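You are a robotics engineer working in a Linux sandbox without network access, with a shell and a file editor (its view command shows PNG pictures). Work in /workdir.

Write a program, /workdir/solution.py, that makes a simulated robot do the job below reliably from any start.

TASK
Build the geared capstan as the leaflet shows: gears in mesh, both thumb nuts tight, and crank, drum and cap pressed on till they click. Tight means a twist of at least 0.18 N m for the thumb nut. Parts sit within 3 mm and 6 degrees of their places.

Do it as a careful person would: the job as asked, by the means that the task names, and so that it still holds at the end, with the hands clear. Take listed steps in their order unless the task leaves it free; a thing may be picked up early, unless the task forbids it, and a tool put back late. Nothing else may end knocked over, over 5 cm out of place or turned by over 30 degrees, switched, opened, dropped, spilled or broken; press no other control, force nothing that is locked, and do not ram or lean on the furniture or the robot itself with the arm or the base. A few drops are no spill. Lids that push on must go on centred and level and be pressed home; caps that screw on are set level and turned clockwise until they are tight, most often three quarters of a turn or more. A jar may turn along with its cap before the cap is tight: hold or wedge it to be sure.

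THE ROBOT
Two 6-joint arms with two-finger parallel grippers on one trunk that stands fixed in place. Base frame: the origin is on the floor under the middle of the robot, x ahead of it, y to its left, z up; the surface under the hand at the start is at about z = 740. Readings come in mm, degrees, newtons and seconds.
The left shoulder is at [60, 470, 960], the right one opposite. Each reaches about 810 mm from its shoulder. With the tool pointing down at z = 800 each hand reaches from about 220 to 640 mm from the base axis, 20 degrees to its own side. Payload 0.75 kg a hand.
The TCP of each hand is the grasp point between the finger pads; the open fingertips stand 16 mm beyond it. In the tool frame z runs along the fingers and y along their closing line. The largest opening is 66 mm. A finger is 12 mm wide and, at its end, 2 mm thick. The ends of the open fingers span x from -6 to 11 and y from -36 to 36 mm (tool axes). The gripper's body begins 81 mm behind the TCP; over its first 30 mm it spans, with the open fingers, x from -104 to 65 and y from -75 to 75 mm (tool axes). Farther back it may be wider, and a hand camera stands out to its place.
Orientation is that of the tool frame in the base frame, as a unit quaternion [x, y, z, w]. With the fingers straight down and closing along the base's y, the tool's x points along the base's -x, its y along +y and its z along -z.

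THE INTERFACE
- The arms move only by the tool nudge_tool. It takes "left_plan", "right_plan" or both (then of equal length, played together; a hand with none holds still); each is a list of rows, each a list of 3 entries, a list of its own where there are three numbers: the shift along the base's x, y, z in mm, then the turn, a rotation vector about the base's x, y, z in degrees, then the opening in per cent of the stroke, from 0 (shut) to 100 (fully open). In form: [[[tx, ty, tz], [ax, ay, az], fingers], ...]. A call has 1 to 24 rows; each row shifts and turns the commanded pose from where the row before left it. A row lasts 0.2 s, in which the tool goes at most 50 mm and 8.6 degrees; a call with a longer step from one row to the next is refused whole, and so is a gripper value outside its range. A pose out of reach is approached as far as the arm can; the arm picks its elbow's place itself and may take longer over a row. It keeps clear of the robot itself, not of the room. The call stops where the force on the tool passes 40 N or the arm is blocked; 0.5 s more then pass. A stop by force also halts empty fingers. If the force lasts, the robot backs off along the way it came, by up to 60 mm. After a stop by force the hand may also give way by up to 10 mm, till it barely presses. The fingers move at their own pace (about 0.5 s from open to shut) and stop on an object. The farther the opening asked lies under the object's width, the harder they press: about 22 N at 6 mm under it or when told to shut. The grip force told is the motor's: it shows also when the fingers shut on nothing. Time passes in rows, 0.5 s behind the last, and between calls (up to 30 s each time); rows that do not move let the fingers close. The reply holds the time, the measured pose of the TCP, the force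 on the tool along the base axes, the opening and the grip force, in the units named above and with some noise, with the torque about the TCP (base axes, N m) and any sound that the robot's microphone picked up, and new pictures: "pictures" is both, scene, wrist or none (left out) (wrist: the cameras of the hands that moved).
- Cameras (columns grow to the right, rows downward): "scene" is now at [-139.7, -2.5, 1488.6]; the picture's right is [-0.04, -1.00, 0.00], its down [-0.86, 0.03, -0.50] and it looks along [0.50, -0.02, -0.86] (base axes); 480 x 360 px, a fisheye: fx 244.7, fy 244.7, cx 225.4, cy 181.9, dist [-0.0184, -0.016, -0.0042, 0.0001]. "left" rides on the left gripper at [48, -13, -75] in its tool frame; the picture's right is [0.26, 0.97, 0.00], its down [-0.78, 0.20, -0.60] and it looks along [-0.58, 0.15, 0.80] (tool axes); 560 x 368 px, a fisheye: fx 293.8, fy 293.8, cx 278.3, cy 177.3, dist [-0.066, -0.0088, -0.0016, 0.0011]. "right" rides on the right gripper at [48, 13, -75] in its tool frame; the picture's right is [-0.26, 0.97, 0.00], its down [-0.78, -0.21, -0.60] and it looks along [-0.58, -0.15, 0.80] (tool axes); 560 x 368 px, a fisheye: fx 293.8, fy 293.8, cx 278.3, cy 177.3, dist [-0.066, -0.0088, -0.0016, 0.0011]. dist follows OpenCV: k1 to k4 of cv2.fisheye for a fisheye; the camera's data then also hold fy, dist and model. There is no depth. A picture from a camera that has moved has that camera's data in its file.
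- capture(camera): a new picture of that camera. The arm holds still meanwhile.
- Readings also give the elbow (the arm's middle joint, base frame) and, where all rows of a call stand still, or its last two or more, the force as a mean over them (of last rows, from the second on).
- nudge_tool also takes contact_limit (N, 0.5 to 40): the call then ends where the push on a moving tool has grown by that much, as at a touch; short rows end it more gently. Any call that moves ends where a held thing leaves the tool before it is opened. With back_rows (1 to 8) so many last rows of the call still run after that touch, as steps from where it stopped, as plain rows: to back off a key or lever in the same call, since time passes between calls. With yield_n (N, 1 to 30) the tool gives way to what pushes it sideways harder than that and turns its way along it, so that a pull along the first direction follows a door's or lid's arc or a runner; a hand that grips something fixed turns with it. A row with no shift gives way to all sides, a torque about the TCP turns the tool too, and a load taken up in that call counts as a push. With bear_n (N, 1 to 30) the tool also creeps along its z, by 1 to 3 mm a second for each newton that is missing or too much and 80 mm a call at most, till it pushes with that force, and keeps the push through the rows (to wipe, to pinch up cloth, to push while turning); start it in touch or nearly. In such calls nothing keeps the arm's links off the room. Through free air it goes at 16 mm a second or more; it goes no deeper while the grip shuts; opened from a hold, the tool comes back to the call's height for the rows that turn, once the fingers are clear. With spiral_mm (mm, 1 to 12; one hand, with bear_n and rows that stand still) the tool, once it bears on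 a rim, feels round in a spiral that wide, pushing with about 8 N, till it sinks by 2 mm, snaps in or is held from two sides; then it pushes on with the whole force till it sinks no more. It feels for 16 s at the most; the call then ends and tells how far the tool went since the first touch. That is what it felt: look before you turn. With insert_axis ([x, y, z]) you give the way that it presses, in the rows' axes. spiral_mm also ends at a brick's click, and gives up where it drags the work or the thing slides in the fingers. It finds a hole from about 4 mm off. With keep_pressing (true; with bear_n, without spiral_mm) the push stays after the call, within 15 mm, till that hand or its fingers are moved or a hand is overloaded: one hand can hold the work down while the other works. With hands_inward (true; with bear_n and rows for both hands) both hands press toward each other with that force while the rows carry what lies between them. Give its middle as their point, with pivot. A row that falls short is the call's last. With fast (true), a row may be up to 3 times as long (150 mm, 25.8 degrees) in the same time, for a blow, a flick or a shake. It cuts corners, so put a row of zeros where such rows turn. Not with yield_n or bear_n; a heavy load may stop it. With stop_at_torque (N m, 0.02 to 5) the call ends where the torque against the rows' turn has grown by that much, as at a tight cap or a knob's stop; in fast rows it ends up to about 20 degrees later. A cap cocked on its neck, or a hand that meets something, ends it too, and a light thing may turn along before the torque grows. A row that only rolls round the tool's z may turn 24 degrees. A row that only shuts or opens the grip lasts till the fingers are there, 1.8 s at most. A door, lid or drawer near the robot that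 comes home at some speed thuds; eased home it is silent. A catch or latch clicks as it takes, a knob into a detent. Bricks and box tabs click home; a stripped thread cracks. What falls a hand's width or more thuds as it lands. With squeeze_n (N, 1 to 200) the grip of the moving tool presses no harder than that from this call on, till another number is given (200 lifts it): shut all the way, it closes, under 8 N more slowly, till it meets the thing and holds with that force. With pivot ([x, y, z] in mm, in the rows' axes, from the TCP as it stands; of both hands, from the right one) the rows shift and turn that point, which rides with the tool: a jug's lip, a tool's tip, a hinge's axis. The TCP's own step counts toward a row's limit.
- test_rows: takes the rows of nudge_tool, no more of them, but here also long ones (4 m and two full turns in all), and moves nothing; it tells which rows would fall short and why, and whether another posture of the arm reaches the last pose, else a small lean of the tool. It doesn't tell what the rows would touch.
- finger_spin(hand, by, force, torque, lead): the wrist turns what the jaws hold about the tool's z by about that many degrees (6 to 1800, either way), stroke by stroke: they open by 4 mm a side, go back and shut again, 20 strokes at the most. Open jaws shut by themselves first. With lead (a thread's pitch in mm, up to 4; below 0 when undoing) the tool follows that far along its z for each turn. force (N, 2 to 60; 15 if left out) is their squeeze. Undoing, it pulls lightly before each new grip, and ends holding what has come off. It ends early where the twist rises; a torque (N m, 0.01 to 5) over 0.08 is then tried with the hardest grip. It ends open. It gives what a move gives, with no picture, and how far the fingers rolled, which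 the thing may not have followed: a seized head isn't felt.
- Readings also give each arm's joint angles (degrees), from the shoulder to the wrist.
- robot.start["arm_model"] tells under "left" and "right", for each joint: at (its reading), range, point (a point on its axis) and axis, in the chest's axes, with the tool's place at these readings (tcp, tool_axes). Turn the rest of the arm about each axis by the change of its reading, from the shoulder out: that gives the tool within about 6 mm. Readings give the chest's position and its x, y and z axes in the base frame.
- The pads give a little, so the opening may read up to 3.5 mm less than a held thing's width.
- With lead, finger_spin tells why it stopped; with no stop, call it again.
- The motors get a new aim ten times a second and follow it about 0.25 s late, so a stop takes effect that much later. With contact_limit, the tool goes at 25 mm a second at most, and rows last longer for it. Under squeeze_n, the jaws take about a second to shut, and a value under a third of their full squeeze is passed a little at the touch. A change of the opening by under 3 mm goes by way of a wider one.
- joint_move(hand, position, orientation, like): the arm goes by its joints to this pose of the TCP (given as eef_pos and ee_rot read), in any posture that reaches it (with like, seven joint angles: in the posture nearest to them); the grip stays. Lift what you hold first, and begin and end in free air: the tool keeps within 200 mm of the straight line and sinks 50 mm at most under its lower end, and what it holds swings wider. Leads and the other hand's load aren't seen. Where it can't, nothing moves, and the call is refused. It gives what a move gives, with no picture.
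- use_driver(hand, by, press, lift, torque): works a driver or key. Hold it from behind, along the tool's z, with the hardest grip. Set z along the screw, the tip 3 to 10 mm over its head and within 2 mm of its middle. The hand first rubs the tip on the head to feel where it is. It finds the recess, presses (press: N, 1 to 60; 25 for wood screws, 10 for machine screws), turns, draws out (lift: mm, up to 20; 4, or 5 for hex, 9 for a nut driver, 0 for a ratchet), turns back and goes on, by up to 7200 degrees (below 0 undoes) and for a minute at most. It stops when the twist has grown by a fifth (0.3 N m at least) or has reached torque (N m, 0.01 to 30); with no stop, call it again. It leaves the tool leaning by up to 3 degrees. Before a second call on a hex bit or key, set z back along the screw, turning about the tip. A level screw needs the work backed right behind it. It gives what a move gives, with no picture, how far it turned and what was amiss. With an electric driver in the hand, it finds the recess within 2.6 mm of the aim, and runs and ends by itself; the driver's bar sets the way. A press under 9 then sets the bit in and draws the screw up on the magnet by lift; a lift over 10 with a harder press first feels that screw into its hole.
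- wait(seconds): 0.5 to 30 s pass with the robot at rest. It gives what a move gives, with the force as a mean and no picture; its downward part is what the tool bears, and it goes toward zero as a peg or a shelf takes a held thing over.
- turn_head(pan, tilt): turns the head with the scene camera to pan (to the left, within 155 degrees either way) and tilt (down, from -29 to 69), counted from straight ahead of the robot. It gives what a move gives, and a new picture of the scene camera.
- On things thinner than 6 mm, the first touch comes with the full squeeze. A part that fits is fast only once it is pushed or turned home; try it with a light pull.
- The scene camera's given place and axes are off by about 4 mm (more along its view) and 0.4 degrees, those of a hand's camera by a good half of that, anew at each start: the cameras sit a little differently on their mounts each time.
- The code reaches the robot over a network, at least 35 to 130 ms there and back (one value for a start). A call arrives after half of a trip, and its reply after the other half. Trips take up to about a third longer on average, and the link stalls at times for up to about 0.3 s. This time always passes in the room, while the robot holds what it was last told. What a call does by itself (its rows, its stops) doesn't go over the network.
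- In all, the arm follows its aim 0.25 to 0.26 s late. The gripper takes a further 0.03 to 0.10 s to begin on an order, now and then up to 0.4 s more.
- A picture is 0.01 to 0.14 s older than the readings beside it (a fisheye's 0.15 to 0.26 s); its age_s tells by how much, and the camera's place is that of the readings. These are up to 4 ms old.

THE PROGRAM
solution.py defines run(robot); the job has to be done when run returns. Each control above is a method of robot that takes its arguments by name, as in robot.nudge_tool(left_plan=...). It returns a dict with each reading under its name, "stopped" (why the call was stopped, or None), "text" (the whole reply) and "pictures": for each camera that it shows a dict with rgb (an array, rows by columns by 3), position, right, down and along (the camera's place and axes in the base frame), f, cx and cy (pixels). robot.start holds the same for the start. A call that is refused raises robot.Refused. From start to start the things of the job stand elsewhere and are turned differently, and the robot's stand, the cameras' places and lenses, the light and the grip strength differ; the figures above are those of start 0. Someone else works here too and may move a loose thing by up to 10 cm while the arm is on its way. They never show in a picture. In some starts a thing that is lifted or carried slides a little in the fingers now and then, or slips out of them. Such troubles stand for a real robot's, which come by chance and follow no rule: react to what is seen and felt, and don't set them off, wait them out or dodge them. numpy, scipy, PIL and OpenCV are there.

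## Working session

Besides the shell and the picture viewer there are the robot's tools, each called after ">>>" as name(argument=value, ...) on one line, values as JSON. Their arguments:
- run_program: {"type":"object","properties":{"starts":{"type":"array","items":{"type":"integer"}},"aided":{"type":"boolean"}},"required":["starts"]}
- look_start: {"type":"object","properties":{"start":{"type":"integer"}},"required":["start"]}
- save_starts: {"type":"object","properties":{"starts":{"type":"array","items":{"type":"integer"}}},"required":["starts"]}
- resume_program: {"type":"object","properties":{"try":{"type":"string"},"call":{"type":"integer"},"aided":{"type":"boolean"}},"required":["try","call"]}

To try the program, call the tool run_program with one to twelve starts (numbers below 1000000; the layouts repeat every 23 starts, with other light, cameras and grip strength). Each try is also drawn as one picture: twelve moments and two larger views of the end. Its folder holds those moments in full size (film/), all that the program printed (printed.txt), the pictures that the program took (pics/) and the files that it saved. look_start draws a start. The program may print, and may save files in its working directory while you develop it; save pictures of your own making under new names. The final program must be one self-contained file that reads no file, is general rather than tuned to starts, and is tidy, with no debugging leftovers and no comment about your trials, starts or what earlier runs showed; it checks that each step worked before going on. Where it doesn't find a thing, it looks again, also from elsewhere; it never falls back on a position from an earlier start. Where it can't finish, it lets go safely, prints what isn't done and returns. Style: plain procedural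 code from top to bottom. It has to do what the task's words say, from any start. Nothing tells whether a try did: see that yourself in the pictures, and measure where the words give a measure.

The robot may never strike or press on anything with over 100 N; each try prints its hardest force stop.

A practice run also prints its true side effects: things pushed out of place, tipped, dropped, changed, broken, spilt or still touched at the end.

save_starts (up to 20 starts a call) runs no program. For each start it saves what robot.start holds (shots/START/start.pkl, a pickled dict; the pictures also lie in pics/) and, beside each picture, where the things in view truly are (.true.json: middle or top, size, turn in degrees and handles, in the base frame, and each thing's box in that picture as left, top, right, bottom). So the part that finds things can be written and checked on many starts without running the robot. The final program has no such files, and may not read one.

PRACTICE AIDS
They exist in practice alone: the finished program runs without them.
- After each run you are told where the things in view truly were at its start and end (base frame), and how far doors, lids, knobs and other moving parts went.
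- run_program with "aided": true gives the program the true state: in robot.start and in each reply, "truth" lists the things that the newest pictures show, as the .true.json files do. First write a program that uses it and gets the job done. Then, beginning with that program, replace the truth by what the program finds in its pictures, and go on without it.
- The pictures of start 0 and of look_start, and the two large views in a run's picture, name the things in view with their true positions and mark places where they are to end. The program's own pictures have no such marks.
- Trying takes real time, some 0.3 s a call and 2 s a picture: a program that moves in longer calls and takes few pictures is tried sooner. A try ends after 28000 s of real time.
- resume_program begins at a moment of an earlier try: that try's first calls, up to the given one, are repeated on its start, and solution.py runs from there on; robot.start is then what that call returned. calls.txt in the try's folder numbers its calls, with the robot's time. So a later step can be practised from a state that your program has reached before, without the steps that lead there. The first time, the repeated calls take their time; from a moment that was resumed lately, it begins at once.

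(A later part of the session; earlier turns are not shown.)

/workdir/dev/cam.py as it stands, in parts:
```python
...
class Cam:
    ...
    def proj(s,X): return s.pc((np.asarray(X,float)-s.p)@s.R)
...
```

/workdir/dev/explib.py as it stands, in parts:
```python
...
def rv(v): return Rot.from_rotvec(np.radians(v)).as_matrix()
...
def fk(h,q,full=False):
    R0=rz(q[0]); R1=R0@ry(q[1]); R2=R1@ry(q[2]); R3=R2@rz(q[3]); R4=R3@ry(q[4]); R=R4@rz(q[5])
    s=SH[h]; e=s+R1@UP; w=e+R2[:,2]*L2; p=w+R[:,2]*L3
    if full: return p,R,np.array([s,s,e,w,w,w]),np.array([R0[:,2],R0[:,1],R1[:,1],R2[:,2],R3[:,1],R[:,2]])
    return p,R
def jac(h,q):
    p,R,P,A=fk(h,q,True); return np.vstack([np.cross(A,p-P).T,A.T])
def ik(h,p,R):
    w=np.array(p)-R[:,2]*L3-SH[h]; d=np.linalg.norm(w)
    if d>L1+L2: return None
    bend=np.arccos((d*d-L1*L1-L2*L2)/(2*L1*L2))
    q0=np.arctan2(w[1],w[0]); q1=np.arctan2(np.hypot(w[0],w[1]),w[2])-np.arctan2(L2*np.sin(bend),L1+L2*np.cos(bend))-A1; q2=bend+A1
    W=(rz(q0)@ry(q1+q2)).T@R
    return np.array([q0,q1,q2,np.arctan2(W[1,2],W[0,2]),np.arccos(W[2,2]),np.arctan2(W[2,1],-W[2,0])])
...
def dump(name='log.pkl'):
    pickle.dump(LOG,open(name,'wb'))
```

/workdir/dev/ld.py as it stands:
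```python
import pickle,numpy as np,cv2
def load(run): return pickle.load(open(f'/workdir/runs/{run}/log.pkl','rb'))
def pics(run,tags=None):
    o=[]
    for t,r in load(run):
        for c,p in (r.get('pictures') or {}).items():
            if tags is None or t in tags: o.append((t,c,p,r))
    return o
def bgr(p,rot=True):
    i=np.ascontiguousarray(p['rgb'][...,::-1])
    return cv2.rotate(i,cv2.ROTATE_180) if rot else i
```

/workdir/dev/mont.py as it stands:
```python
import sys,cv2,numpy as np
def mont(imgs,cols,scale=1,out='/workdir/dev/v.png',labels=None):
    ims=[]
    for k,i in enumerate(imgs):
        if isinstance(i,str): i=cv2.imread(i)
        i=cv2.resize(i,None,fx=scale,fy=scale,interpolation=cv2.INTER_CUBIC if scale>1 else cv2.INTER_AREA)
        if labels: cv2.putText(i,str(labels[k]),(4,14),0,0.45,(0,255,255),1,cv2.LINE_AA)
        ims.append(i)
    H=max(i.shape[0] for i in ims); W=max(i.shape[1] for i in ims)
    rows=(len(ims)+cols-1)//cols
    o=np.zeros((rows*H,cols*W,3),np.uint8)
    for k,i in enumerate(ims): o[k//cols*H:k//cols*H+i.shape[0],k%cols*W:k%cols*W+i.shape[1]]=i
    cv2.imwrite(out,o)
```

```bash
cd /workdir/dev; cat > fric.py <<'E'
from explib import *; from ld import *
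np.set_printoptions(precision=2,suppress=True,linewidth=170)
def grav(h,q):
    p,R,P,A=fk(h,q,True)
    e=P[2];w=P[3];s=P[0]
    ms=[(0.8,(s+e)/2+0.15*(e-s),1),(0.75,(e+w)/2,2),(0.95,w+R[:,2]*85,5)]
    t=np.zeros(6)
    for m,c,last in ms:
        for j in range(last+1): t[j]+=A[j]@np.cross((c-P[j])/1000,[0,0,-9.81*m])
    return t
def data(run,h='left'):
    o=[]
    for t,r in load(run):
        if h+'_eef_pos' not in r: continue
        qm=ik(h,r[h+'_eef_pos'],Rot.from_quat(r[h+'_ee_rot']).as_matrix()); c=r['cmd'][h]; qc=ik(h,c['p'],c['R'])
        J=jac(h,qm); J[:3]/=1000
        tau=J.T@np.r_[r[h+'_wrist_force'],r[h+'_moment']]
        o.append((t,qm,qc,tau,grav(h,qm)))
    return o
if __name__=='__main__':
  for run in ('006_start8','006_start10','006_start13'):
    D=data(run)[12:]
    E=np.degrees([d[2]-d[1] for d in D]); T=np.array([d[3] for d in D]); G=np.array([d[4] for d in D])
    for j in range(6):
        X=np.c_[T[:,j],G[:,j],np.ones(len(D))]; c=np.linalg.lstsq(X,E[:,j],rcond=None)[0]
        print(run,j,c,'res',np.std(E[:,j]-X@c).round(3),'range',E[:,j].min().round(2),E[:,j].max().round(2),'tau',T[:,j].min().round(2),T[:,j].max().round(2))
  D=data('006_start8')
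  for i in range(len(D)-80,len(D)-62): print('dc',np.degrees(D[i][2]-D[i-1][2]),'dm',np.degrees(D[i][1]-D[i-1][1]),'e',np.degrees(D[i][2]-D[i][1]))
E
python3 fric.py
```

```text
006_start8 0 [-0.27  0.   -0.29] res 0.216 range -0.87 0.21 tau -1.16 0.84
006_start8 1 [ 0.29 -0.27  2.07] res 0.699 range -3.33 1.61 tau -2.0 2.81
006_start8 2 [-0.16 -0.97  2.59] res 0.742 range -2.51 3.61 tau -4.6 4.69
006_start8 3 [0.06 0.87 0.43] res 0.452 range -0.82 3.29 tau -0.34 0.38
006_start8 4 [0.03 0.57 0.09] res 0.854 range -3.85 1.34 tau -3.94 3.63
006_start8 5 [-2.46  0.   -0.53] res 0.487 range -3.47 0.39 tau -0.16 0.16
006_start10 0 [-0.6   0.   -0.11] res 0.262 range -0.93 0.63 tau -1.12 0.59
006_start10 1 [ 0.21 -0.31  2.33] res 0.714 range -3.22 1.74 tau -1.62 2.9
006_start10 2 [-0.13 -0.59  1.51] res 0.764 range -2.26 4.08 tau -4.46 4.53
006_start10 3 [0.06 0.85 0.19] res 0.467 range -0.92 2.66 tau -0.43 0.38
006_start10 4 [ 0.01 -0.24 -0.08] res 0.817 range -3.93 1.34 tau -3.69 3.73
006_start10 5 [-2.78  0.   -0.21] res 0.425 range -2.42 0.6 tau -0.17 0.16
006_start13 0 [-0.49  0.   -0.13] res 0.246 range -0.89 0.52 tau -1.18 0.71
006_start13 1 [ 0.21 -0.28  2.11] res 0.716 range -3.72 1.65 tau -2.04 2.55
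006_start13 2 [-0.13 -0.65  1.57] res 0.773 range -2.42 4.28 tau -4.47 4.64
006_start13 3 [0.03 2.81 0.1 ] res 0.437 range -1.21 2.23 tau -0.38 0.3
006_start13 4 [-0.01 -0.44  0.12] res 0.827 range -4.13 1.44 tau -3.63 3.87
006_start13 5 [-2.65  0.   -0.25] res 0.374 range -1.95 0.62 tau -0.15 0.12
dc [-0.31 -0.3   0.34  0.88  0.34 -1.  ] dm [ 0.01 -0.04  0.01  0.33  0.34 -0.88] e [-0.16 -0.92 -0.95  0.47  0.76 -0.48]
dc [-0.95  0.4   0.06  1.07  0.71  0.39] dm [-0.83 -0.1   0.23  1.25  0.59  0.11] e [-0.28 -0.42 -1.12  0.29  0.88 -0.19]
dc [ 0.57 -0.99  1.77 -1.76 -1.93 -0.34] dm [ 0.23 -0.49  1.14 -1.6  -1.37 -0.04] e [ 0.07 -0.91 -0.49  0.12  0.31 -0.49]
dc [-1.03 -0.7   1.37 -0.1  -1.15 -0.86] dm [-0.65 -0.78  1.57 -0.11 -1.37 -1.07] e [-0.32 -0.83 -0.69  0.12  0.54 -0.28]
dc [ -0.03   8.46 -14.89   1.8   10.94  -2.2 ] dm [ -0.07   6.57 -13.36   1.64  10.3   -1.9 ] e [-0.28  1.06 -2.22  0.28  1.17 -0.58]
dc [ 0.15 -4.04  7.37 -0.85 -7.97  2.62] dm [-0.02 -1.94  5.66 -0.55 -6.98  1.86] e [-0.11 -1.04 -0.51 -0.02  0.18  0.18]
dc [-0.1   0.84 -1.5  -0.34  1.08  0.31] dm [ 0.03 -0.12 -0.16 -0.25  0.35  0.32] e [-0.24 -0.08 -1.86 -0.11  0.91  0.16]
dc [ 2.2  -0.71  0.89 -3.64 -0.31  3.97] dm [ 2.11 -0.02  0.12 -3.79 -0.24  4.02] e [-0.15 -0.77 -1.08  0.03  0.84  0.11]
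dc [-1.44  0.04 -0.32  3.95 -0.05 -3.75] dm [-1.29 -0.23  0.25  3.63 -0.19 -3.06] e [-0.29 -0.5  -1.65  0.35  0.99 -0.58]
dc [ 0.61 -0.29  1.12 -1.51 -1.22  1.38] dm [ 0.15  0.12  0.14 -1.09 -0.65  0.41] e [ 0.17 -0.91 -0.68 -0.08  0.42  0.39]
dc [ 0.95  3.68 -4.19 -0.93  4.69  1.46] dm [ 1.17  1.81 -2.83 -1.16  4.18  2.04] e [-0.05  0.96 -2.03  0.15  0.93 -0.2 ]
dc [-0.9  -3.13  5.71  2.45 -5.86 -1.73] dm [-0.44 -1.24  4.36  1.94 -5.4  -1.38] e [-0.51 -0.93 -0.69  0.66  0.46 -0.55]
dc [-0.56 -1.11  1.62  1.23 -1.9  -0.06] dm [-0.62 -1.19  1.78  1.56 -2.17 -0.04] e [-0.45 -0.86 -0.84  0.33  0.73 -0.57]
dc [ 1.87  2.43 -3.78 -2.6   3.62 -0.4 ] dm [ 1.38  0.56 -2.42 -2.15  3.21 -0.55] e [ 0.04  1.01 -2.2  -0.12  1.14 -0.42]
dc [-0.15 -0.55  1.02  0.64 -1.26  2.11] dm [ 0.02  0.08 -0.09  0.23 -0.71  1.57] e [-0.13  0.38 -1.08  0.28  0.59  0.12]
dc [-0.46 -0.52  0.98  1.23 -0.98 -2.71] dm [-0.21  0.    0.71  1.25 -0.99 -2.03] e [-0.38 -0.15 -0.81  0.27  0.61 -0.56]
dc [-0.39 -2.41  2.58  2.04 -1.14  4.09] dm [-0.45 -1.56  2.28  1.94 -0.91  3.57] e [-0.32 -1.01 -0.5   0.36  0.38 -0.04]
dc [ 1.12  1.37 -2.44 -2.8   2.31 -2.46] dm [ 0.74  0.09 -0.97 -2.51  1.65 -1.75] e [ 0.06  0.28 -1.97  0.07  1.03 -0.76]
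```

```bash
cd /workdir/dev; cat > fric2.py <<'E'
from fric import *
from scipy.optimize import least_squares
for run in ('006_start8','006_start10','006_start13'):
    h='left'
    Ls=[r for t,r in load(run) if 'clock' in r][18:]
    QM=[ik(h,r[h+'_eef_pos'],Rot.from_quat(r[h+'_ee_rot']).as_matrix()) for r in Ls]
    F=np.array([r[h+'_wrist_force'] for r in Ls]); M=np.array([r[h+'_moment'] for r in Ls])
    Js=[jac(h,q) for q in QM]; G=np.array([grav(h,q) for q in QM])
    def errs(x):
        return np.array([np.degrees(ik(h,r['cmd'][h]['p']+x[:3],rv(x[3:6])@r['cmd'][h]['R'])-q) for r,q in zip(Ls,QM)])
    for mode in ('pinv','arm3','full','arm3w'):
        def res(x):
            E=errs(x); tau=E*x[6:12]+G*x[12]
            o=[]
            for J,t,f,q in zip(Js,tau,F,QM):
                Jp=J[:3]/1000
                if mode=='pinv': g=np.linalg.pinv(Jp.T)@t
                elif mode=='arm3': g=np.linalg.solve(Jp[:,:3].T,t[:3])
                elif mode=='arm3w':
                    p,R,P,A=fk(h,q,True); g=np.linalg.solve(np.cross(A[:3],P[3]-P[:3])/1000,t[:3])
                else: g=np.linalg.solve(np.vstack([Jp,J[3:]]).T,t)[:3]
                o.append(f+g)
            return np.r_[np.ravel(o),x[3:6]*.01,x[9:12]*.01]
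        s=least_squares(res,np.r_[np.zeros(6),2,2,2,.3,.3,.1,0],loss='soft_l1')
        print(run,mode,s.x,np.median(np.abs(s.fun)).round(2))
E
python3 fric2.py
```

```text
006_start8 pinv [-0.03  2.33  5.71 -1.3   0.42  0.62  1.58  2.07  9.27  2.    7.03  0.    0.29] 1.63
006_start8 arm3 [-30.71 -45.5   21.42 -16.03   9.28  -1.41   0.09   1.25   2.42   0.     0.     0.     0.27] 2.61
006_start8 full [14.   12.48 15.24  0.55 -1.87  1.77  0.23  2.3   1.2  -0.38 -1.2   0.31  0.04] 1.44
006_start8 arm3w [13.78  7.55 13.13 -1.43 -1.25  1.06  0.04  2.66  0.71  0.    0.    0.    0.29] 1.54
006_start10 pinv [-0.3   1.31  6.59 -0.81  0.4   0.84  1.24  2.26  8.47  1.48  6.21  0.    0.46] 1.87
006_start10 arm3 [ 2.76 -2.56  9.32 -1.58 -1.35 -1.16  0.82  1.69  1.59  0.    0.    0.    0.28] 2.65
006_start10 full [10.55  5.9  15.13  0.25 -1.74  1.35  0.46  2.39  0.98 -0.49 -1.36  0.35 -0.04] 1.77
006_start10 arm3w [ -0.15 -13.73  12.11  -4.31   0.55   0.95   0.65   2.88   0.38   0.     0.     0.     0.19] 1.8
006_start13 pinv [ 0.15  1.94  5.15 -0.94  0.59  1.64  1.28  2.26  8.56  1.64  6.86  0.    0.47] 1.7
006_start13 arm3 [ 3.2  -2.75 10.77 -2.93 -0.43 -0.06  0.1   1.72  1.55  0.    0.    0.    0.34] 2.75
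006_start13 full [12.55  6.19 14.18  0.2  -2.4   1.07  0.36  2.53  1.12 -0.35 -2.15  0.31 -0.01] 1.81
006_start13 arm3w [13.71  0.53 13.55 -2.38 -1.46  1.37  0.04  2.91  0.37  0.    0.    0.    0.23] 1.75
```

```bash
cd /workdir/dev; cat > fric3.py <<'E'
from fric import *
h='left'
for run in ('006_start8','006_start13'):
  Ls=[r for t,r in load(run) if t=='fric']
  for part in (Ls[:40],Ls[40:]):
    QM=np.array([ik(h,r[h+'_eef_pos'],Rot.from_quat(r[h+'_ee_rot']).as_matrix()) for r in part])
    QC=np.array([ik(h,r['cmd'][h]['p'],r['cmd'][h]['R']) for r in part])
    E=np.degrees(QC-QM)
    W=np.array([r[h+'_wrist_force']+r[h+'_moment'] for r in part])
    T=np.array([(jac(h,q)*np.array([1e-3]*3+[1]*3)[:,None]).T[:,:3]@w[:3] for q,w in zip(QM,W)])
    X=np.c_[E,np.ones(40)]
    for nm,Y in (('tau',T),('M',W[:,3:])):
        c=np.linalg.lstsq(X,Y,rcond=None)[0]; print(nm,'res',np.std(Y-X@c,axis=0),'sd',np.std(Y,axis=0)); 
        if run=='006_start8': print(c.T)
    print('e pct',np.percentile(E,[5,95],axis=0).tolist().__repr__()[:0],np.percentile(E,5,axis=0),np.percentile(E,95,axis=0))
E
python3 fric3.py
```

```text
tau res [0.23 0.49 0.81 0.08 0.53 0.  ] sd [0.34 1.17 3.57 0.11 2.74 0.  ]
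[[-0.92 -0.1  -0.18 -0.45 -0.15 -0.55 -0.38]
 [ 1.   -0.88 -3.51  1.72 -1.46  0.56 -3.13]
 [ 1.58  1.5  -5.89  2.9  -4.03  0.86 -4.9 ]
 [-0.36 -0.03 -0.1  -0.15 -0.11 -0.15 -0.13]
 [ 1.02  1.84 -3.53  1.83 -2.8   0.48 -2.84]
 [-0.    0.   -0.    0.   -0.    0.    0.  ]]
M res [0.05 0.05 0.04] sd [0.09 0.09 0.09]
[[-0.01  0.03  0.09 -0.26 -0.11 -0.06  0.24]
 [-0.15  0.09  0.23 -0.07  0.06 -0.07  0.25]
 [-0.    0.   -0.04  0.16 -0.05  0.27  0.02]]
e pct  [-0.47 -1.04 -2.12 -0.13  0.3  -0.79] [ 0.16  0.96 -0.5   0.58  1.05  0.2 ]
tau res [0.2  0.19 0.54 0.11 0.31 0.  ] sd [0.33 0.64 2.4  0.18 1.28 0.  ]
[[-1.01  0.15  0.18 -0.75  0.07 -0.3  -0.42]
 [ 0.17 -1.25 -2.43 -0.09 -0.78 -0.39  0.11]
 [ 0.58  0.82 -5.39  0.92 -1.75 -0.18 -3.79]
 [-0.53  0.12  0.12 -0.38  0.04 -0.16 -0.27]
 [ 0.29  1.14 -2.15  0.62 -0.7   0.08 -2.43]
 [-0.    0.    0.   -0.   -0.    0.    0.  ]]
M res [0.05 0.07 0.05] sd [0.07 0.09 0.07]
[[ 0.03  0.01  0.09 -0.17 -0.06 -0.    0.08]
 [-0.07  0.08  0.17 -0.05 -0.08  0.01 -0.06]
 [ 0.03 -0.03 -0.04  0.2   0.02  0.19  0.1 ]]
e pct  [-0.79  0.38 -0.84  0.15 -0.8  -1.58] [-0.07  1.58  0.25  0.79 -0.2  -0.19]
tau res [0.27 0.47 0.73 0.1  0.5  0.  ] sd [0.37 1.09 3.36 0.13 2.6  0.  ]
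M res [0.06 0.05 0.04] sd [0.08 0.07 0.09]
e pct  [-0.41 -1.08 -1.85 -0.39  0.31 -0.58] [ 0.31  0.82 -0.29  0.19  1.34  0.4 ]
tau res [0.15 0.19 0.42 0.09 0.25 0.  ] sd [0.34 0.55 2.19 0.19 1.2  0.  ]
M res [0.04 0.05 0.04] sd [0.06 0.07 0.07]
e pct  [-0.7   0.42 -0.89 -0.43 -0.72 -1.08] [ 0.39  1.51  0.24  0.63 -0.04  0.5 ]
```

```bash
cd /workdir/dev; python3 - <<'E'
from mont import *; from ld import *; from cam import *
P=[x for x in pics('006_start10',['sweep']) if x[1]=='left']
def gam(i): return (255*(i/255.)**0.55).astype(np.uint8)
def grid(i):
    for x in range(0,560,50): cv2.line(i,(x*2,0),(x*2,8),(0,0,255)); cv2.putText(i,str(x),(x*2,20),0,.4,(0,0,255))
    for y in range(0,368,50): cv2.line(i,(0,y*2),(8,y*2),(0,0,255)); cv2.putText(i,str(y),(10,y*2+4),0,.4,(0,0,255))
    return i
print([x[3]['left_width'] for x in P])
a=grid(cv2.resize(gam(bgr(P[0][2],False)),None,fx=2,fy=2,interpolation=cv2.INTER_CUBIC))
b=[gam(bgr(P[i][2],False)) for i in (2,3,4,6)]
cv2.imwrite('v.png',np.vstack([a,np.hstack(b[:2]),np.hstack(b[2:])]))
E
```

```text
[66.1, 52.9, 40.0, 25.9, 16.9, 7.9, 0.0, 66.1]
```

View /workdir/dev/v.png

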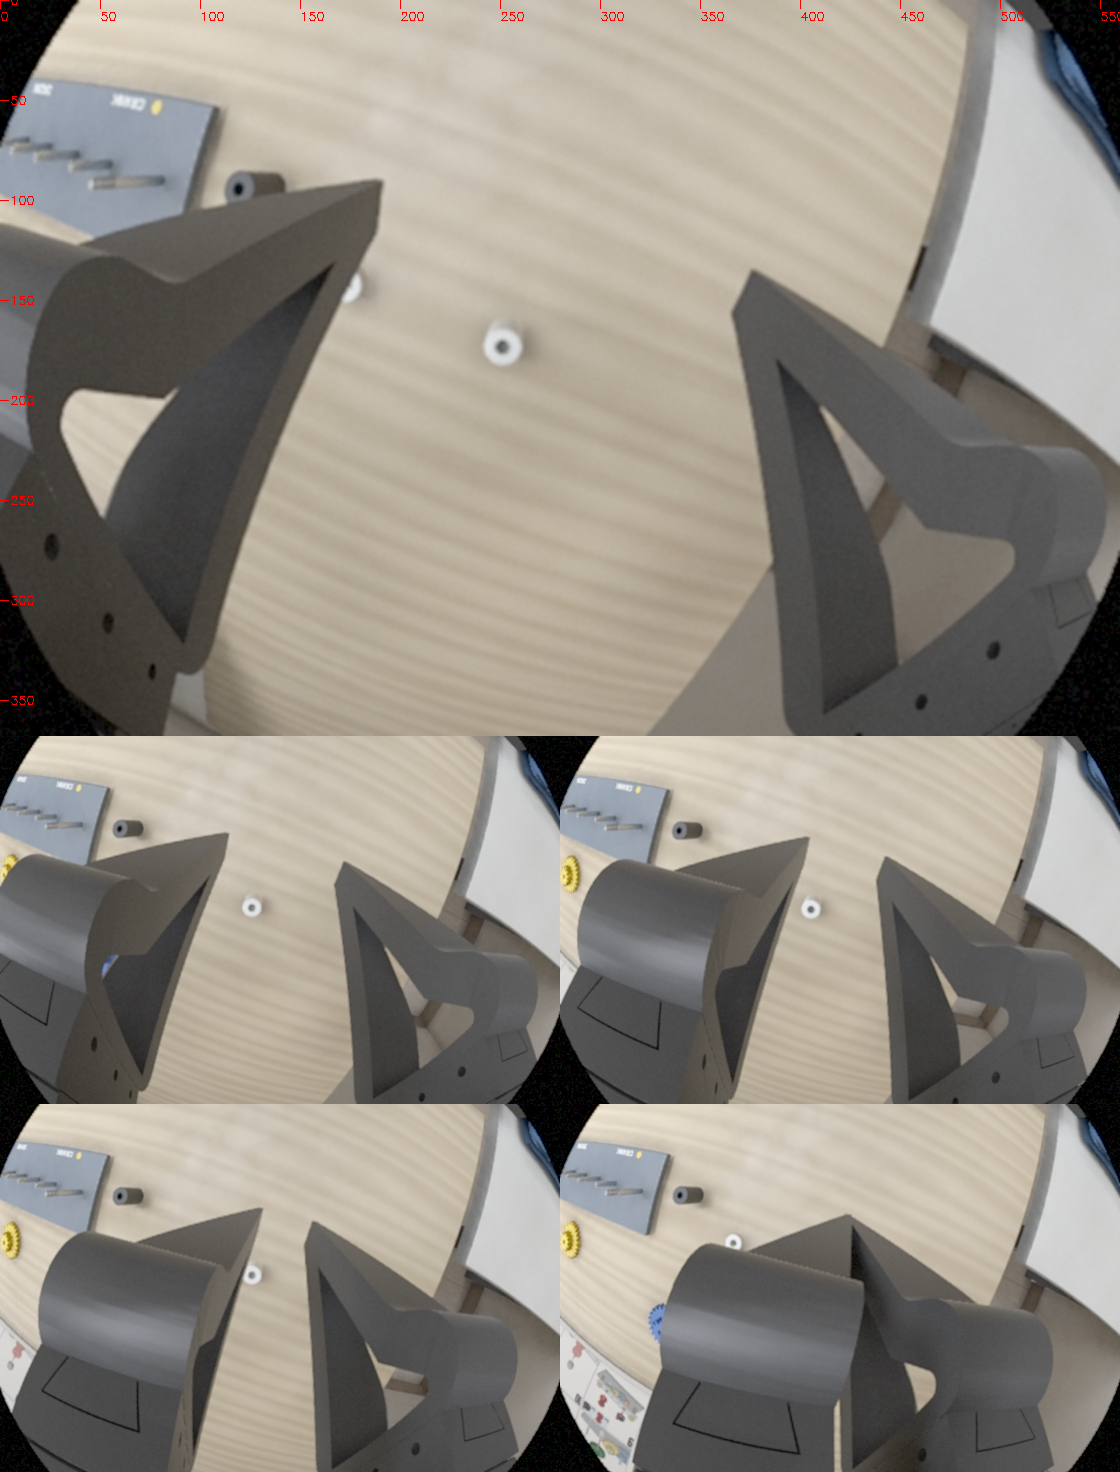

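```bash
cd /workdir/dev; cat > fing0.py <<'E'
from ld import *; from cam import *; from explib import *
np.set_printoptions(precision=4,suppress=True,linewidth=170)
for h in ('left','right'):
    Ps=[];Rs=[]
    for run in ('006_start8','006_start10','006_start13','005_start9'):
        a=[];b=[]
        for t,c,p,r in pics(run):
            if c!=h or h+'_eef_pos' not in r: continue
            C=Cam(p); R=Rot.from_quat(r[h+'_ee_rot']).as_matrix()
            a.append(R.T@(C.p-r[h+'_eef_pos'])); b.append(R.T@C.R)
        print(h,run,np.mean(a,0),np.std(a,0),np.degrees(Rot.from_matrix(b).mean().as_rotvec()))
        Ps+=a;Rs+=b
    print(np.mean(Ps,0),Rot.from_matrix(Rs).mean().as_matrix().T)
    if h=='left': p0,R0=np.mean(Ps,0),Rot.from_matrix(Rs).mean().as_matrix()
C=Cam(pics('006_start10',['sweep'])[0][2]); C.p=p0; C.R=R0
for y,pts in ((33,[(376,135),(366,157),(393,358),(476,222),(510,223),(520,250),(515,285)]),(-33,[(190,90),(187,115),(103,330),(88,140),(55,128),(15,190)])):
    for uv in pts:
        d=C.ray(uv); print(y,uv,(C.p+d*(y-C.p[1])/d[1]).round(1))
E
python3 fing0.py
```

```text
left 006_start8 [ 47.1606 -12.5507 -75.3762] [0.3867 0.339  0.2309] [-31.1361 -23.9499  72.4311]
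left 006_start10 [ 48.1838 -12.7072 -75.2315] [0.3111 0.2809 0.1978] [-31.2139 -23.9657  72.4332]
left 006_start13 [ 47.7707 -13.1781 -75.3264] [0.3798 0.3396 0.1524] [-31.1478 -23.9525  72.3707]
left 005_start9 [ 47.838  -12.471  -75.3766] [0.5543 0.6859 0.1893] [-31.1334 -24.0022  72.4274]
[ 47.7359 -12.7329 -75.3265] [[ 0.2564  0.9666 -0.0001]
 [-0.7757  0.2057 -0.5966]
 [-0.5767  0.153   0.8025]]
right 006_start8 [ 47.5509  13.7927 -74.2399] [0.1396 0.133  0.1732] [-25.6694 -33.2813 100.8139]
right 006_start10 [ 47.3641  11.5016 -74.4033] [0.0943 0.0752 0.2096] [-25.725  -33.3451 100.7872]
right 006_start13 [ 47.7008  12.4621 -73.938 ] [0.1008 0.0577 0.1598] [-25.6771 -33.2862 100.7561]
right 005_start9 [ 48.7123  13.351  -74.4735] [0.4955 0.8103 0.3216] [-25.6152 -33.3009 100.8354]
[ 47.951   12.8544 -74.292 ] [[-0.2558  0.9667 -0.0003]
 [-0.7763 -0.2056 -0.5959]
 [-0.5762 -0.1522  0.803 ]]
33 (376, 135) [11.2 33.  13.2]
33 (366, 157) [ 1.7 33.  12.9]
33 (393, 358) [-12.6  33.  -57. ]
33 (476, 222) [ 24.8  33.  -44.2]
33 (510, 223) [ 31.2  33.  -51.2]
33 (520, 250) [ 30.3  33.  -56.9]
33 (515, 285) [ 26.4  33.  -61.4]
-33 (190, 90) [ 10.9 -33.   13.6]
-33 (187, 115) [  1.2 -33.   14.2]
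-33 (103, 330) [ -6.9 -33.  -60.3]
-33 (88, 140) [ 27.2 -33.  -47.4]
-33 (55, 128) [ 32.8 -33.  -54.2]
-33 (15, 190) [ 31.2 -33.  -62.7]
```

```bash
cd /workdir/dev; cat > edge0.py <<'E'
import numpy as np,cv2
def smooth(rgb,s=0.7): return cv2.GaussianBlur(rgb.astype(np.float32),(0,0),s)
def profiles(img,uv,n,L,tang=(0,)):
    s=np.arange(-L-1,L+1.01,.5); t=np.c_[-n[:,1],n[:,0]]; o=0
    for a in tang:
        xy=((uv+a*t)[:,None]+n[:,None]*s[None,:,None]).astype(np.float32)
        o=o+cv2.remap(img,xy[...,0],xy[...,1],cv2.INTER_LINEAR,borderMode=cv2.BORDER_REPLICATE)
    o=o/len(tang)
    return s[2:-2],(o[:,4:]-o[:,:-4])/2
def peak(s,g):
    k=np.clip(g.argmax(1),1,len(s)-2); i=np.arange(len(g)); a,b,c=g[i,k-1],g[i,k],g[i,k+1]
    d=np.clip((a-c)/(2*np.minimum(a-2*b+c,-1e-6)),-1,1)
    return s[k]+.5*d, np.where((b>=a)&(b>=c),b,0)
def inview(uv): return (uv[:,0]>3)&(uv[:,0]<556)&(uv[:,1]>3)&(uv[:,1]<364)&(np.hypot(uv[:,0]-278.3,uv[:,1]-177.3)<280)
E
cat > fing1.py <<'E'
from ld import *; from cam import *; from explib import *; from edge0 import *; from mont import *
from scipy.optimize import least_squares
np.set_printoptions(precision=2,suppress=True,linewidth=170)
MP={'left':np.array([47.8,-12.8,-74.8]),'right':np.array([47.8,12.8,-74.8])}
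def orth(R): u,_,v=np.linalg.svd(R); return u@v
MR={'left':orth(np.array([[.2561,.9666,0],[-.776,.2056,-.5962],[-.5764,.1526,.8028]]).T),'right':orth(np.array([[-.2561,.9666,0],[-.776,-.2056,-.5962],[-.5764,-.1526,.8028]]).T)}
V0=np.array([[11,0,13.5],[1.5,0,13.5],[-9,0,-52],[26,0,-45],[11,2,13.5],[26,22,-45.]])
if __name__=='__main__':
  views=[];keys=[]
  for run in ('006_start8','006_start10','006_start13'):
    for t,c,p,r in pics(run,['sweep']):
        w=r[c+'_width']
        if w<12: continue
        if (run,c) not in keys: keys.append((run,c))
        cw={66:66,53:52.8,40:39.6,26:26.4,17:16.5,16:16.5,39:39.6,27:26.4,52:52.8}[round(w)]
        views.append((keys.index((run,c)),c,Cam(p),cw,smooth(p['rgb']).mean(2)))
  def pts(x,v):
    k,h,C,w,img=v; V=x[:18].reshape(6,3); m=x[18+6*k:24+6*k]
    C.p=MP[h]+m[:3]; C.R=rv(m[3:])@MR[h]
    near=-1 if h=='left' else 1
    P=[];T=[];O=[]
    for sg in (-1,1):
        W=(V+[0,w/2,0])*[1,sg,1]
        for a,b,n,lo,hi,inn in [(0,1,5,.2,.8,3),(1,2,20,.05,.9,3),(4,5,14,.1,.6,1) if sg==near else (0,3,14,.1,.6,1)]:
            t=np.linspace(lo,hi,n)[:,None]; P.append(W[a]+t*(W[b]-W[a])); T.append(np.tile((W[b]-W[a])/np.linalg.norm(W[b]-W[a]),(n,1))); O.append(np.tile(W[inn],(n,1)))
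    P,T,O=map(np.vstack,(P,T,O)); uv=C.proj(P); t=C.proj(P+T*.1)-uv; n=np.c_[-t[:,1],t[:,0]]; n/=np.linalg.norm(n,axis=1)[:,None]
    n*=np.sign(((uv-C.proj(P+.02*(O-P)))*n).sum(1))[:,None]
    return uv,n
  x0=np.r_[V0.ravel(),np.zeros(6*len(keys))]; x=x0.copy()
  sig=np.r_[[5,5,5,5,5,5,5,5,.01,5,5,.01,5,5,.5,5,9,.01],np.tile([1.5,1.5,1.5,.2,.2,.2],len(keys))]
  for L in (20,12,6,3,3):
    obs=[]
    for v in views:
        uv,n=pts(x,v); s,g=profiles(v[4],uv,n,L); d,m=peak(s,g); obs.append((uv+n*d[:,None],n,(m>8)&inview(uv)))
    def res(x): return np.concatenate([(((pts(x,v)[0]-o[0])*o[1]).sum(1)*o[2]) for v,o in zip(views,obs)]+[(x-x0)/sig*.5])
    s=least_squares(res,x,loss='soft_l1',f_scale=.3,max_nfev=12); x=s.x
    print(L,np.median(np.abs(s.fun)),np.percentile(np.abs(s.fun),90))
  print(x[:18].reshape(6,3)); print(keys); print(x[18:].reshape(-1,6))
  ims=[]
  for v in views[::7][:6]:
    im=np.ascontiguousarray(v[2].rgb[...,::-1]); uv,n=pts(x,v)
    for u in uv: cv2.circle(im,tuple(np.round(u*16).astype(int)),12,(0,0,255),-1,cv2.LINE_AA,4)
    ims.append(im[60:,:])
  mont(ims,3,.85)
E
python3 fing1.py
```

```text
20 0.8388201968586313 3.1011256619842213
12 0.2811776739043365 1.0613907629376034
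6 0.1811604017289349 0.9665214843166441
3 0.18348224083757733 0.9689927505489022
3 0.17714271490995817 0.9811018054511293
[[ 10.77   0.22  15.24]
 [  0.5    0.14  15.1 ]
 [-24.21   7.09 -52.  ]
 [ 22.15  29.24 -45.  ]
 [ 10.9    2.44  13.5 ]
 [ 22.37  28.52 -45.  ]]
[('006_start8', 'left'), ('006_start8', 'right'), ('006_start10', 'left'), ('006_start10', 'right'), ('006_start13', 'left'), ('006_start13', 'right')]
[[ 3.9   0.8  -3.88 -0.05  0.05 -0.3 ]
 [-1.03 -1.52  4.42  0.03  0.06  0.08]
 [-0.33 -0.85 -0.31 -0.39  0.04  0.14]
 [ 4.58 -0.09  1.84  0.09 -0.11 -0.1 ]
 [ 3.26 -1.8  -0.7  -0.27  0.03  0.11]
 [-2.34 -0.05 -0.55  0.38 -0.12  0.18]]
```

View /workdir/dev/v.png

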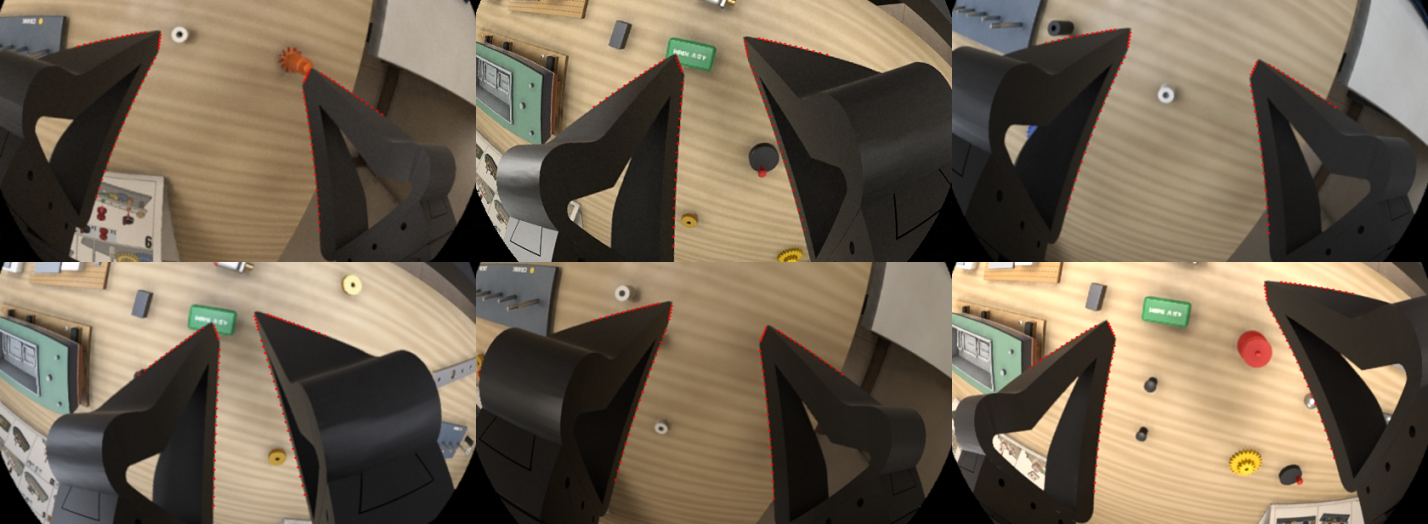

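```bash
cd /workdir/dev; cat > fing2.py <<'E'
from fing1 import *
views=[];keys=[];allv=[]
for run in ('006_start8','006_start10','006_start13'):
    for t,c,p,r in pics(run,['sweep']):
        w=r[c+'_width']
        if (run,c) not in keys: keys.append((run,c))
        cw=min([66,52.8,39.6,26.4,16.5,7.92,0],key=lambda a:abs(a-w))
        v=(keys.index((run,c)),c,Cam(p),cw,smooth(p['rgb']).mean(2)); allv.append(v)
        if cw>12: views.append(v)
# A tip front, B tip back, C back edge top, Ao, Do outer ridge, E front edge top
V0=np.array([[10.8,0,15.2],[.5,0,15.2],[-18,0,-52],[10.9,2.4,15],[22.3,28.5,-45.],[24,0,-40]])
def pts(x,v):
    k,h,C,w,img=v; V=x[:18].reshape(6,3); m=x[18+7*k:25+7*k]
    C.p=MP[h]+m[:3]; C.R=rv(m[3:6])@MR[h]
    near=-1 if h=='left' else 1
    P=[];T=[];O=[]
    for sg in (-1,1):
        W=(V+[0,w/2,0])*[1,sg,1]
        E=[(3,4,14,.1,.5,1)]
        if sg!=near or w>35: E+=[(0,1,5,.2,.8,4),(1,2,20,.05,.8,4)]
        elif w<20: E+=[(0,5,14,.05,.5,4)]
        for a,b,n,lo,hi,inn in E:
            t=np.linspace(lo,hi,n)[:,None]; P.append(W[a]+t*(W[b]-W[a])); T.append(np.tile((W[b]-W[a])/np.linalg.norm(W[b]-W[a]),(n,1))); O.append(np.tile(W[inn],(n,1)))
    P,T,O=map(np.vstack,(P,T,O)); uv=C.proj(P); t=C.proj(P+T*.1)-uv; n=np.c_[-t[:,1],t[:,0]]; n/=np.linalg.norm(n,axis=1)[:,None]
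    n*=np.sign(((uv-C.proj(P+.02*(O-P)))*n).sum(1))[:,None]
    return uv+n*m[6],n
m0=np.array([[3.9,.8,-3.9],[-1,-1.5,4.4],[-.3,-.8,-.3],[4.6,0,1.8],[3.3,-1.8,-.7],[-2.3,0,-.5]])
x0=np.r_[V0.ravel(),np.zeros(7*len(keys))]; x=x0.copy(); x[18:]=np.c_[m0,np.zeros((6,4))].ravel()
sig=np.r_[[5,.3,5,5,.3,5,9,9,.01,5,5,.01,5,9,.01,9,9,.01],np.tile([2,2,2,.2,.2,.2,.3],len(keys))]
for L in (12,6,3,3,3):
    obs=[]
    for v in views:
        uv,n=pts(x,v); s,g=profiles(v[4],uv,n,L); d,m=peak(s,g); obs.append((uv+n*d[:,None],n,(m>8)&inview(uv)))
    def res(x): return np.concatenate([(((pts(x,v)[0]-o[0])*o[1]).sum(1)*o[2]) for v,o in zip(views,obs)]+[(x-x0)/sig*.5])
    s=least_squares(res,x,loss='soft_l1',f_scale=.3,max_nfev=12); x=s.x
    print(L,np.median(np.abs(s.fun)),np.percentile(np.abs(s.fun),90))
print(x[:18].reshape(6,3)); print(x[18:].reshape(-1,7))
pickle.dump((keys,x),open('fing.pkl','wb'))
for v in views[:10:2]:
    uv,n=pts(x,v); s,g=profiles(v[4],uv,n,3); d,m=peak(s,g); print(v[3],np.round(d[::2],1))
E
python3 fing2.py
```

```text
12 0.2788729578101891 1.4094339504465225
6 0.1725760617847784 0.6631712321530363
3 0.1742827256029529 0.6442372791973786
3 0.16625403998434857 0.6327925637052253
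3 0.1513775399537866 0.5480657235147108
[[  8.37   0.27  15.45]
 [  0.27   0.18  15.3 ]
 [-24.04   6.93 -52.  ]
 [ 10.2    2.29  15.  ]
 [ 22.26  28.27 -45.  ]
 [  9.98   2.   -40.  ]]
[[ 3.79  0.79 -4.17 -0.01  0.05 -0.36 -0.21]
 [-1.17 -1.58  4.39 -0.02  0.04  0.1  -0.07]
 [-0.43 -0.86 -0.41 -0.35 -0.01  0.09 -0.12]
 [ 4.4  -0.1   1.45  0.03 -0.03 -0.06 -0.25]
 [ 3.09 -1.67 -0.77 -0.17  0.04  0.1  -0.07]
 [-2.72 -0.31  0.21  0.27 -0.06  0.17  0.45]]
66 [ 0.3  0.1  0.1  0.   0.3 -0.2 -0.  -0.1 -0.   0.   0.  -0.   0.2  0.1  0.2  0.3  0.1  0.1  0.3  0.3  0.1  0.2 -0.1 -0.   0.3  0.1  0.1 -0.4 -0.2  0.3 -0.1 -0.1  0.
  0.  -0.   0.1 -0.1  0.4 -0. ]
52.8 [ 0.1  0.2  0.2  0.1  0.   0.  -0.  -0.1 -0.1 -0.1 -0.1 -0.2  0.1 -0.1  0.  -0.   0.  -0.3  0.  -0.1 -0.  -0.1 -0.  -0.   0.1  0.2  0.1 -0.  -0.4 -0.1  0.  -0.1 -0.3
 -0.3  0.1 -0.1 -0.2 -0.3 -0.1]
39.6 [-0.1  0.2  0.4  0.1  0.1  0.2  0.3  0.  -0.3  0.  -0.3 -0.1 -0.1 -0.2 -0.3 -0.2 -0.3 -0.1 -0.2 -0.2  0.7  0.2  0.   0.2  0.1  0.2  0.1 -0.1 -0.3 -0.1 -0.3 -0.1 -0.3
 -0.1 -0.5 -0.4 -0.2 -0.1 -0.3]
26.4 [-0.4 -0.3 -0.4 -0.5 -0.5 -0.5 -0.7  1.3  2.5 -0.3 -0.4 -0.4 -0.4 -0.5  0.7  1.2  0.8  1.   1.   1.   0.9  1.1  1.1  1.2  1.3  1.2  1. ]
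16.5 [-0.1  0.2  0.   0.1  0.1  0.  -0.2  0.   0.3  0.  -0.1 -0.2 -0.7 -1.8 -0.3 -0.3  0.6 -0.1  0.   0.1 -0.1  0.  -0.3 -0.3 -0.   0.3 -0.2 -0.  -0.5 -0.1 -0.4 -0.1 -0.3
 -0.2]
```

```bash
cd /workdir/dev; cat > fing3.py <<'E'
from fing1 import *
keys,x=pickle.load(open('fing.pkl','rb'))
def hulls(b):
    cx,cz,r,y0,y1=b[:5]
    a=np.radians(np.arange(-90,91,30))
    ring=np.c_[cx+r*np.cos(a),0*a,cz+r*np.sin(a)]
    taper=np.array([[9,0,15.4],[.3,0,15.4],[10.2,2.3,15.2],[.3,2.3,15.2],[22.3,28.3,-45],[10,2,-40],[-24,6.9,-52],[-24,28,-52],[b[5],b[6],-50]])
    bulge=np.vstack([ring+[0,y0,0],ring+[0,y1,0],[[10,2,-45],[10,28,-45]]])
    base=np.array([[-24,6.9,-52],[-24,28,-52],[b[7],y0,-60],[b[7],y1,-60],[b[7],y0,-85],[b[7],y1,-85],[-24,b[8],-75],[-24,y1,-75]])
    return taper,bulge,base
def fmask(C,w,b,sc=1):
    m=np.zeros((368//sc,560//sc),np.uint8)
    for H in hulls(b):
        i,j=np.triu_indices(len(H),1); t=np.linspace(0,1,2)
        for sg in (-1,1):
            X=(((H+[0,w/2,0])*[1,sg,1])-C.p)@C.R; X[:,2]=np.maximum(X[:,2],.5)
            k=cv2.convexHull((X[:,:2]/X[:,2:]).astype(np.float32),returnPoints=False)[:,0]; X=X[k]
            Y=(X[:,None]+np.linspace(0,1,8,endpoint=False)[None,:,None]*(np.roll(X,-1,0)-X)[:,None]).reshape(-1,3)
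            cv2.fillPoly(m,[np.round(((C.pc(Y)+.5)/sc-.5)*8).astype(np.int32)],1,cv2.LINE_8,3)
    return m
if __name__=='__main__':
    V=[]
    for run in ('006_start8','006_start10','006_start13'):
        for t,c,p,r in pics(run,['sweep'])[:12]:
            k=keys.index((run,c)); m=x[18+7*k:25+7*k]; C=Cam(p); C.p=MP[c]+m[:3]; C.R=rv(m[3:6])@MR[c]
            w=min([66,52.8,39.6,26.4,16.5,7.92,0],key=lambda a:abs(a-r[c+'_width']))
            im=cv2.resize(p['rgb'],(280,184),interpolation=cv2.INTER_AREA).astype(float)
            wood=(im[...,0]-im[...,2]>22)&(im[...,0]>110); dark=im.max(2)<60
            yy,xx=np.mgrid[:184,:280]; ins=np.hypot(xx-139,yy-88)<132
            V.append((C,w,wood&ins,dark&ins&(yy<150)))
    def cost(b):
        e=0
        for C,w,wood,dark in V:
            m=fmask(C,w,b,2)>0; e+=(m&wood).sum()*.3+(~m&dark).sum()
        return e
    from scipy.optimize import minimize
    b=np.array([25,-58,8,4,28,25,4,25,8.])
    s=minimize(cost,b,method='Powell',options=dict(maxfev=500,xtol=.1,ftol=1e-3)); b=s.x; print(b,s.fun)
    ims=[]
    for C,w,_,_ in V[::3][:12]:
        im=(255*(C.rgb[...,::-1]/255.)**.6).astype(np.uint8).copy(); cs,_=cv2.findContours(fmask(C,w,b),cv2.RETR_LIST,cv2.CHAIN_APPROX_NONE); cv2.drawContours(im,cs,-1,(0,0,255),1); ims.append(im)
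    mont(ims,4,.65)
E
time python3 fing3.py
```

```text
[ 26.81 -55.63   6.8    8.42  23.    19.01   5.    28.17  26.69] 47887.49999999999
real	0m5.747s
user	0m5.589s
sys	0m0.123s
```

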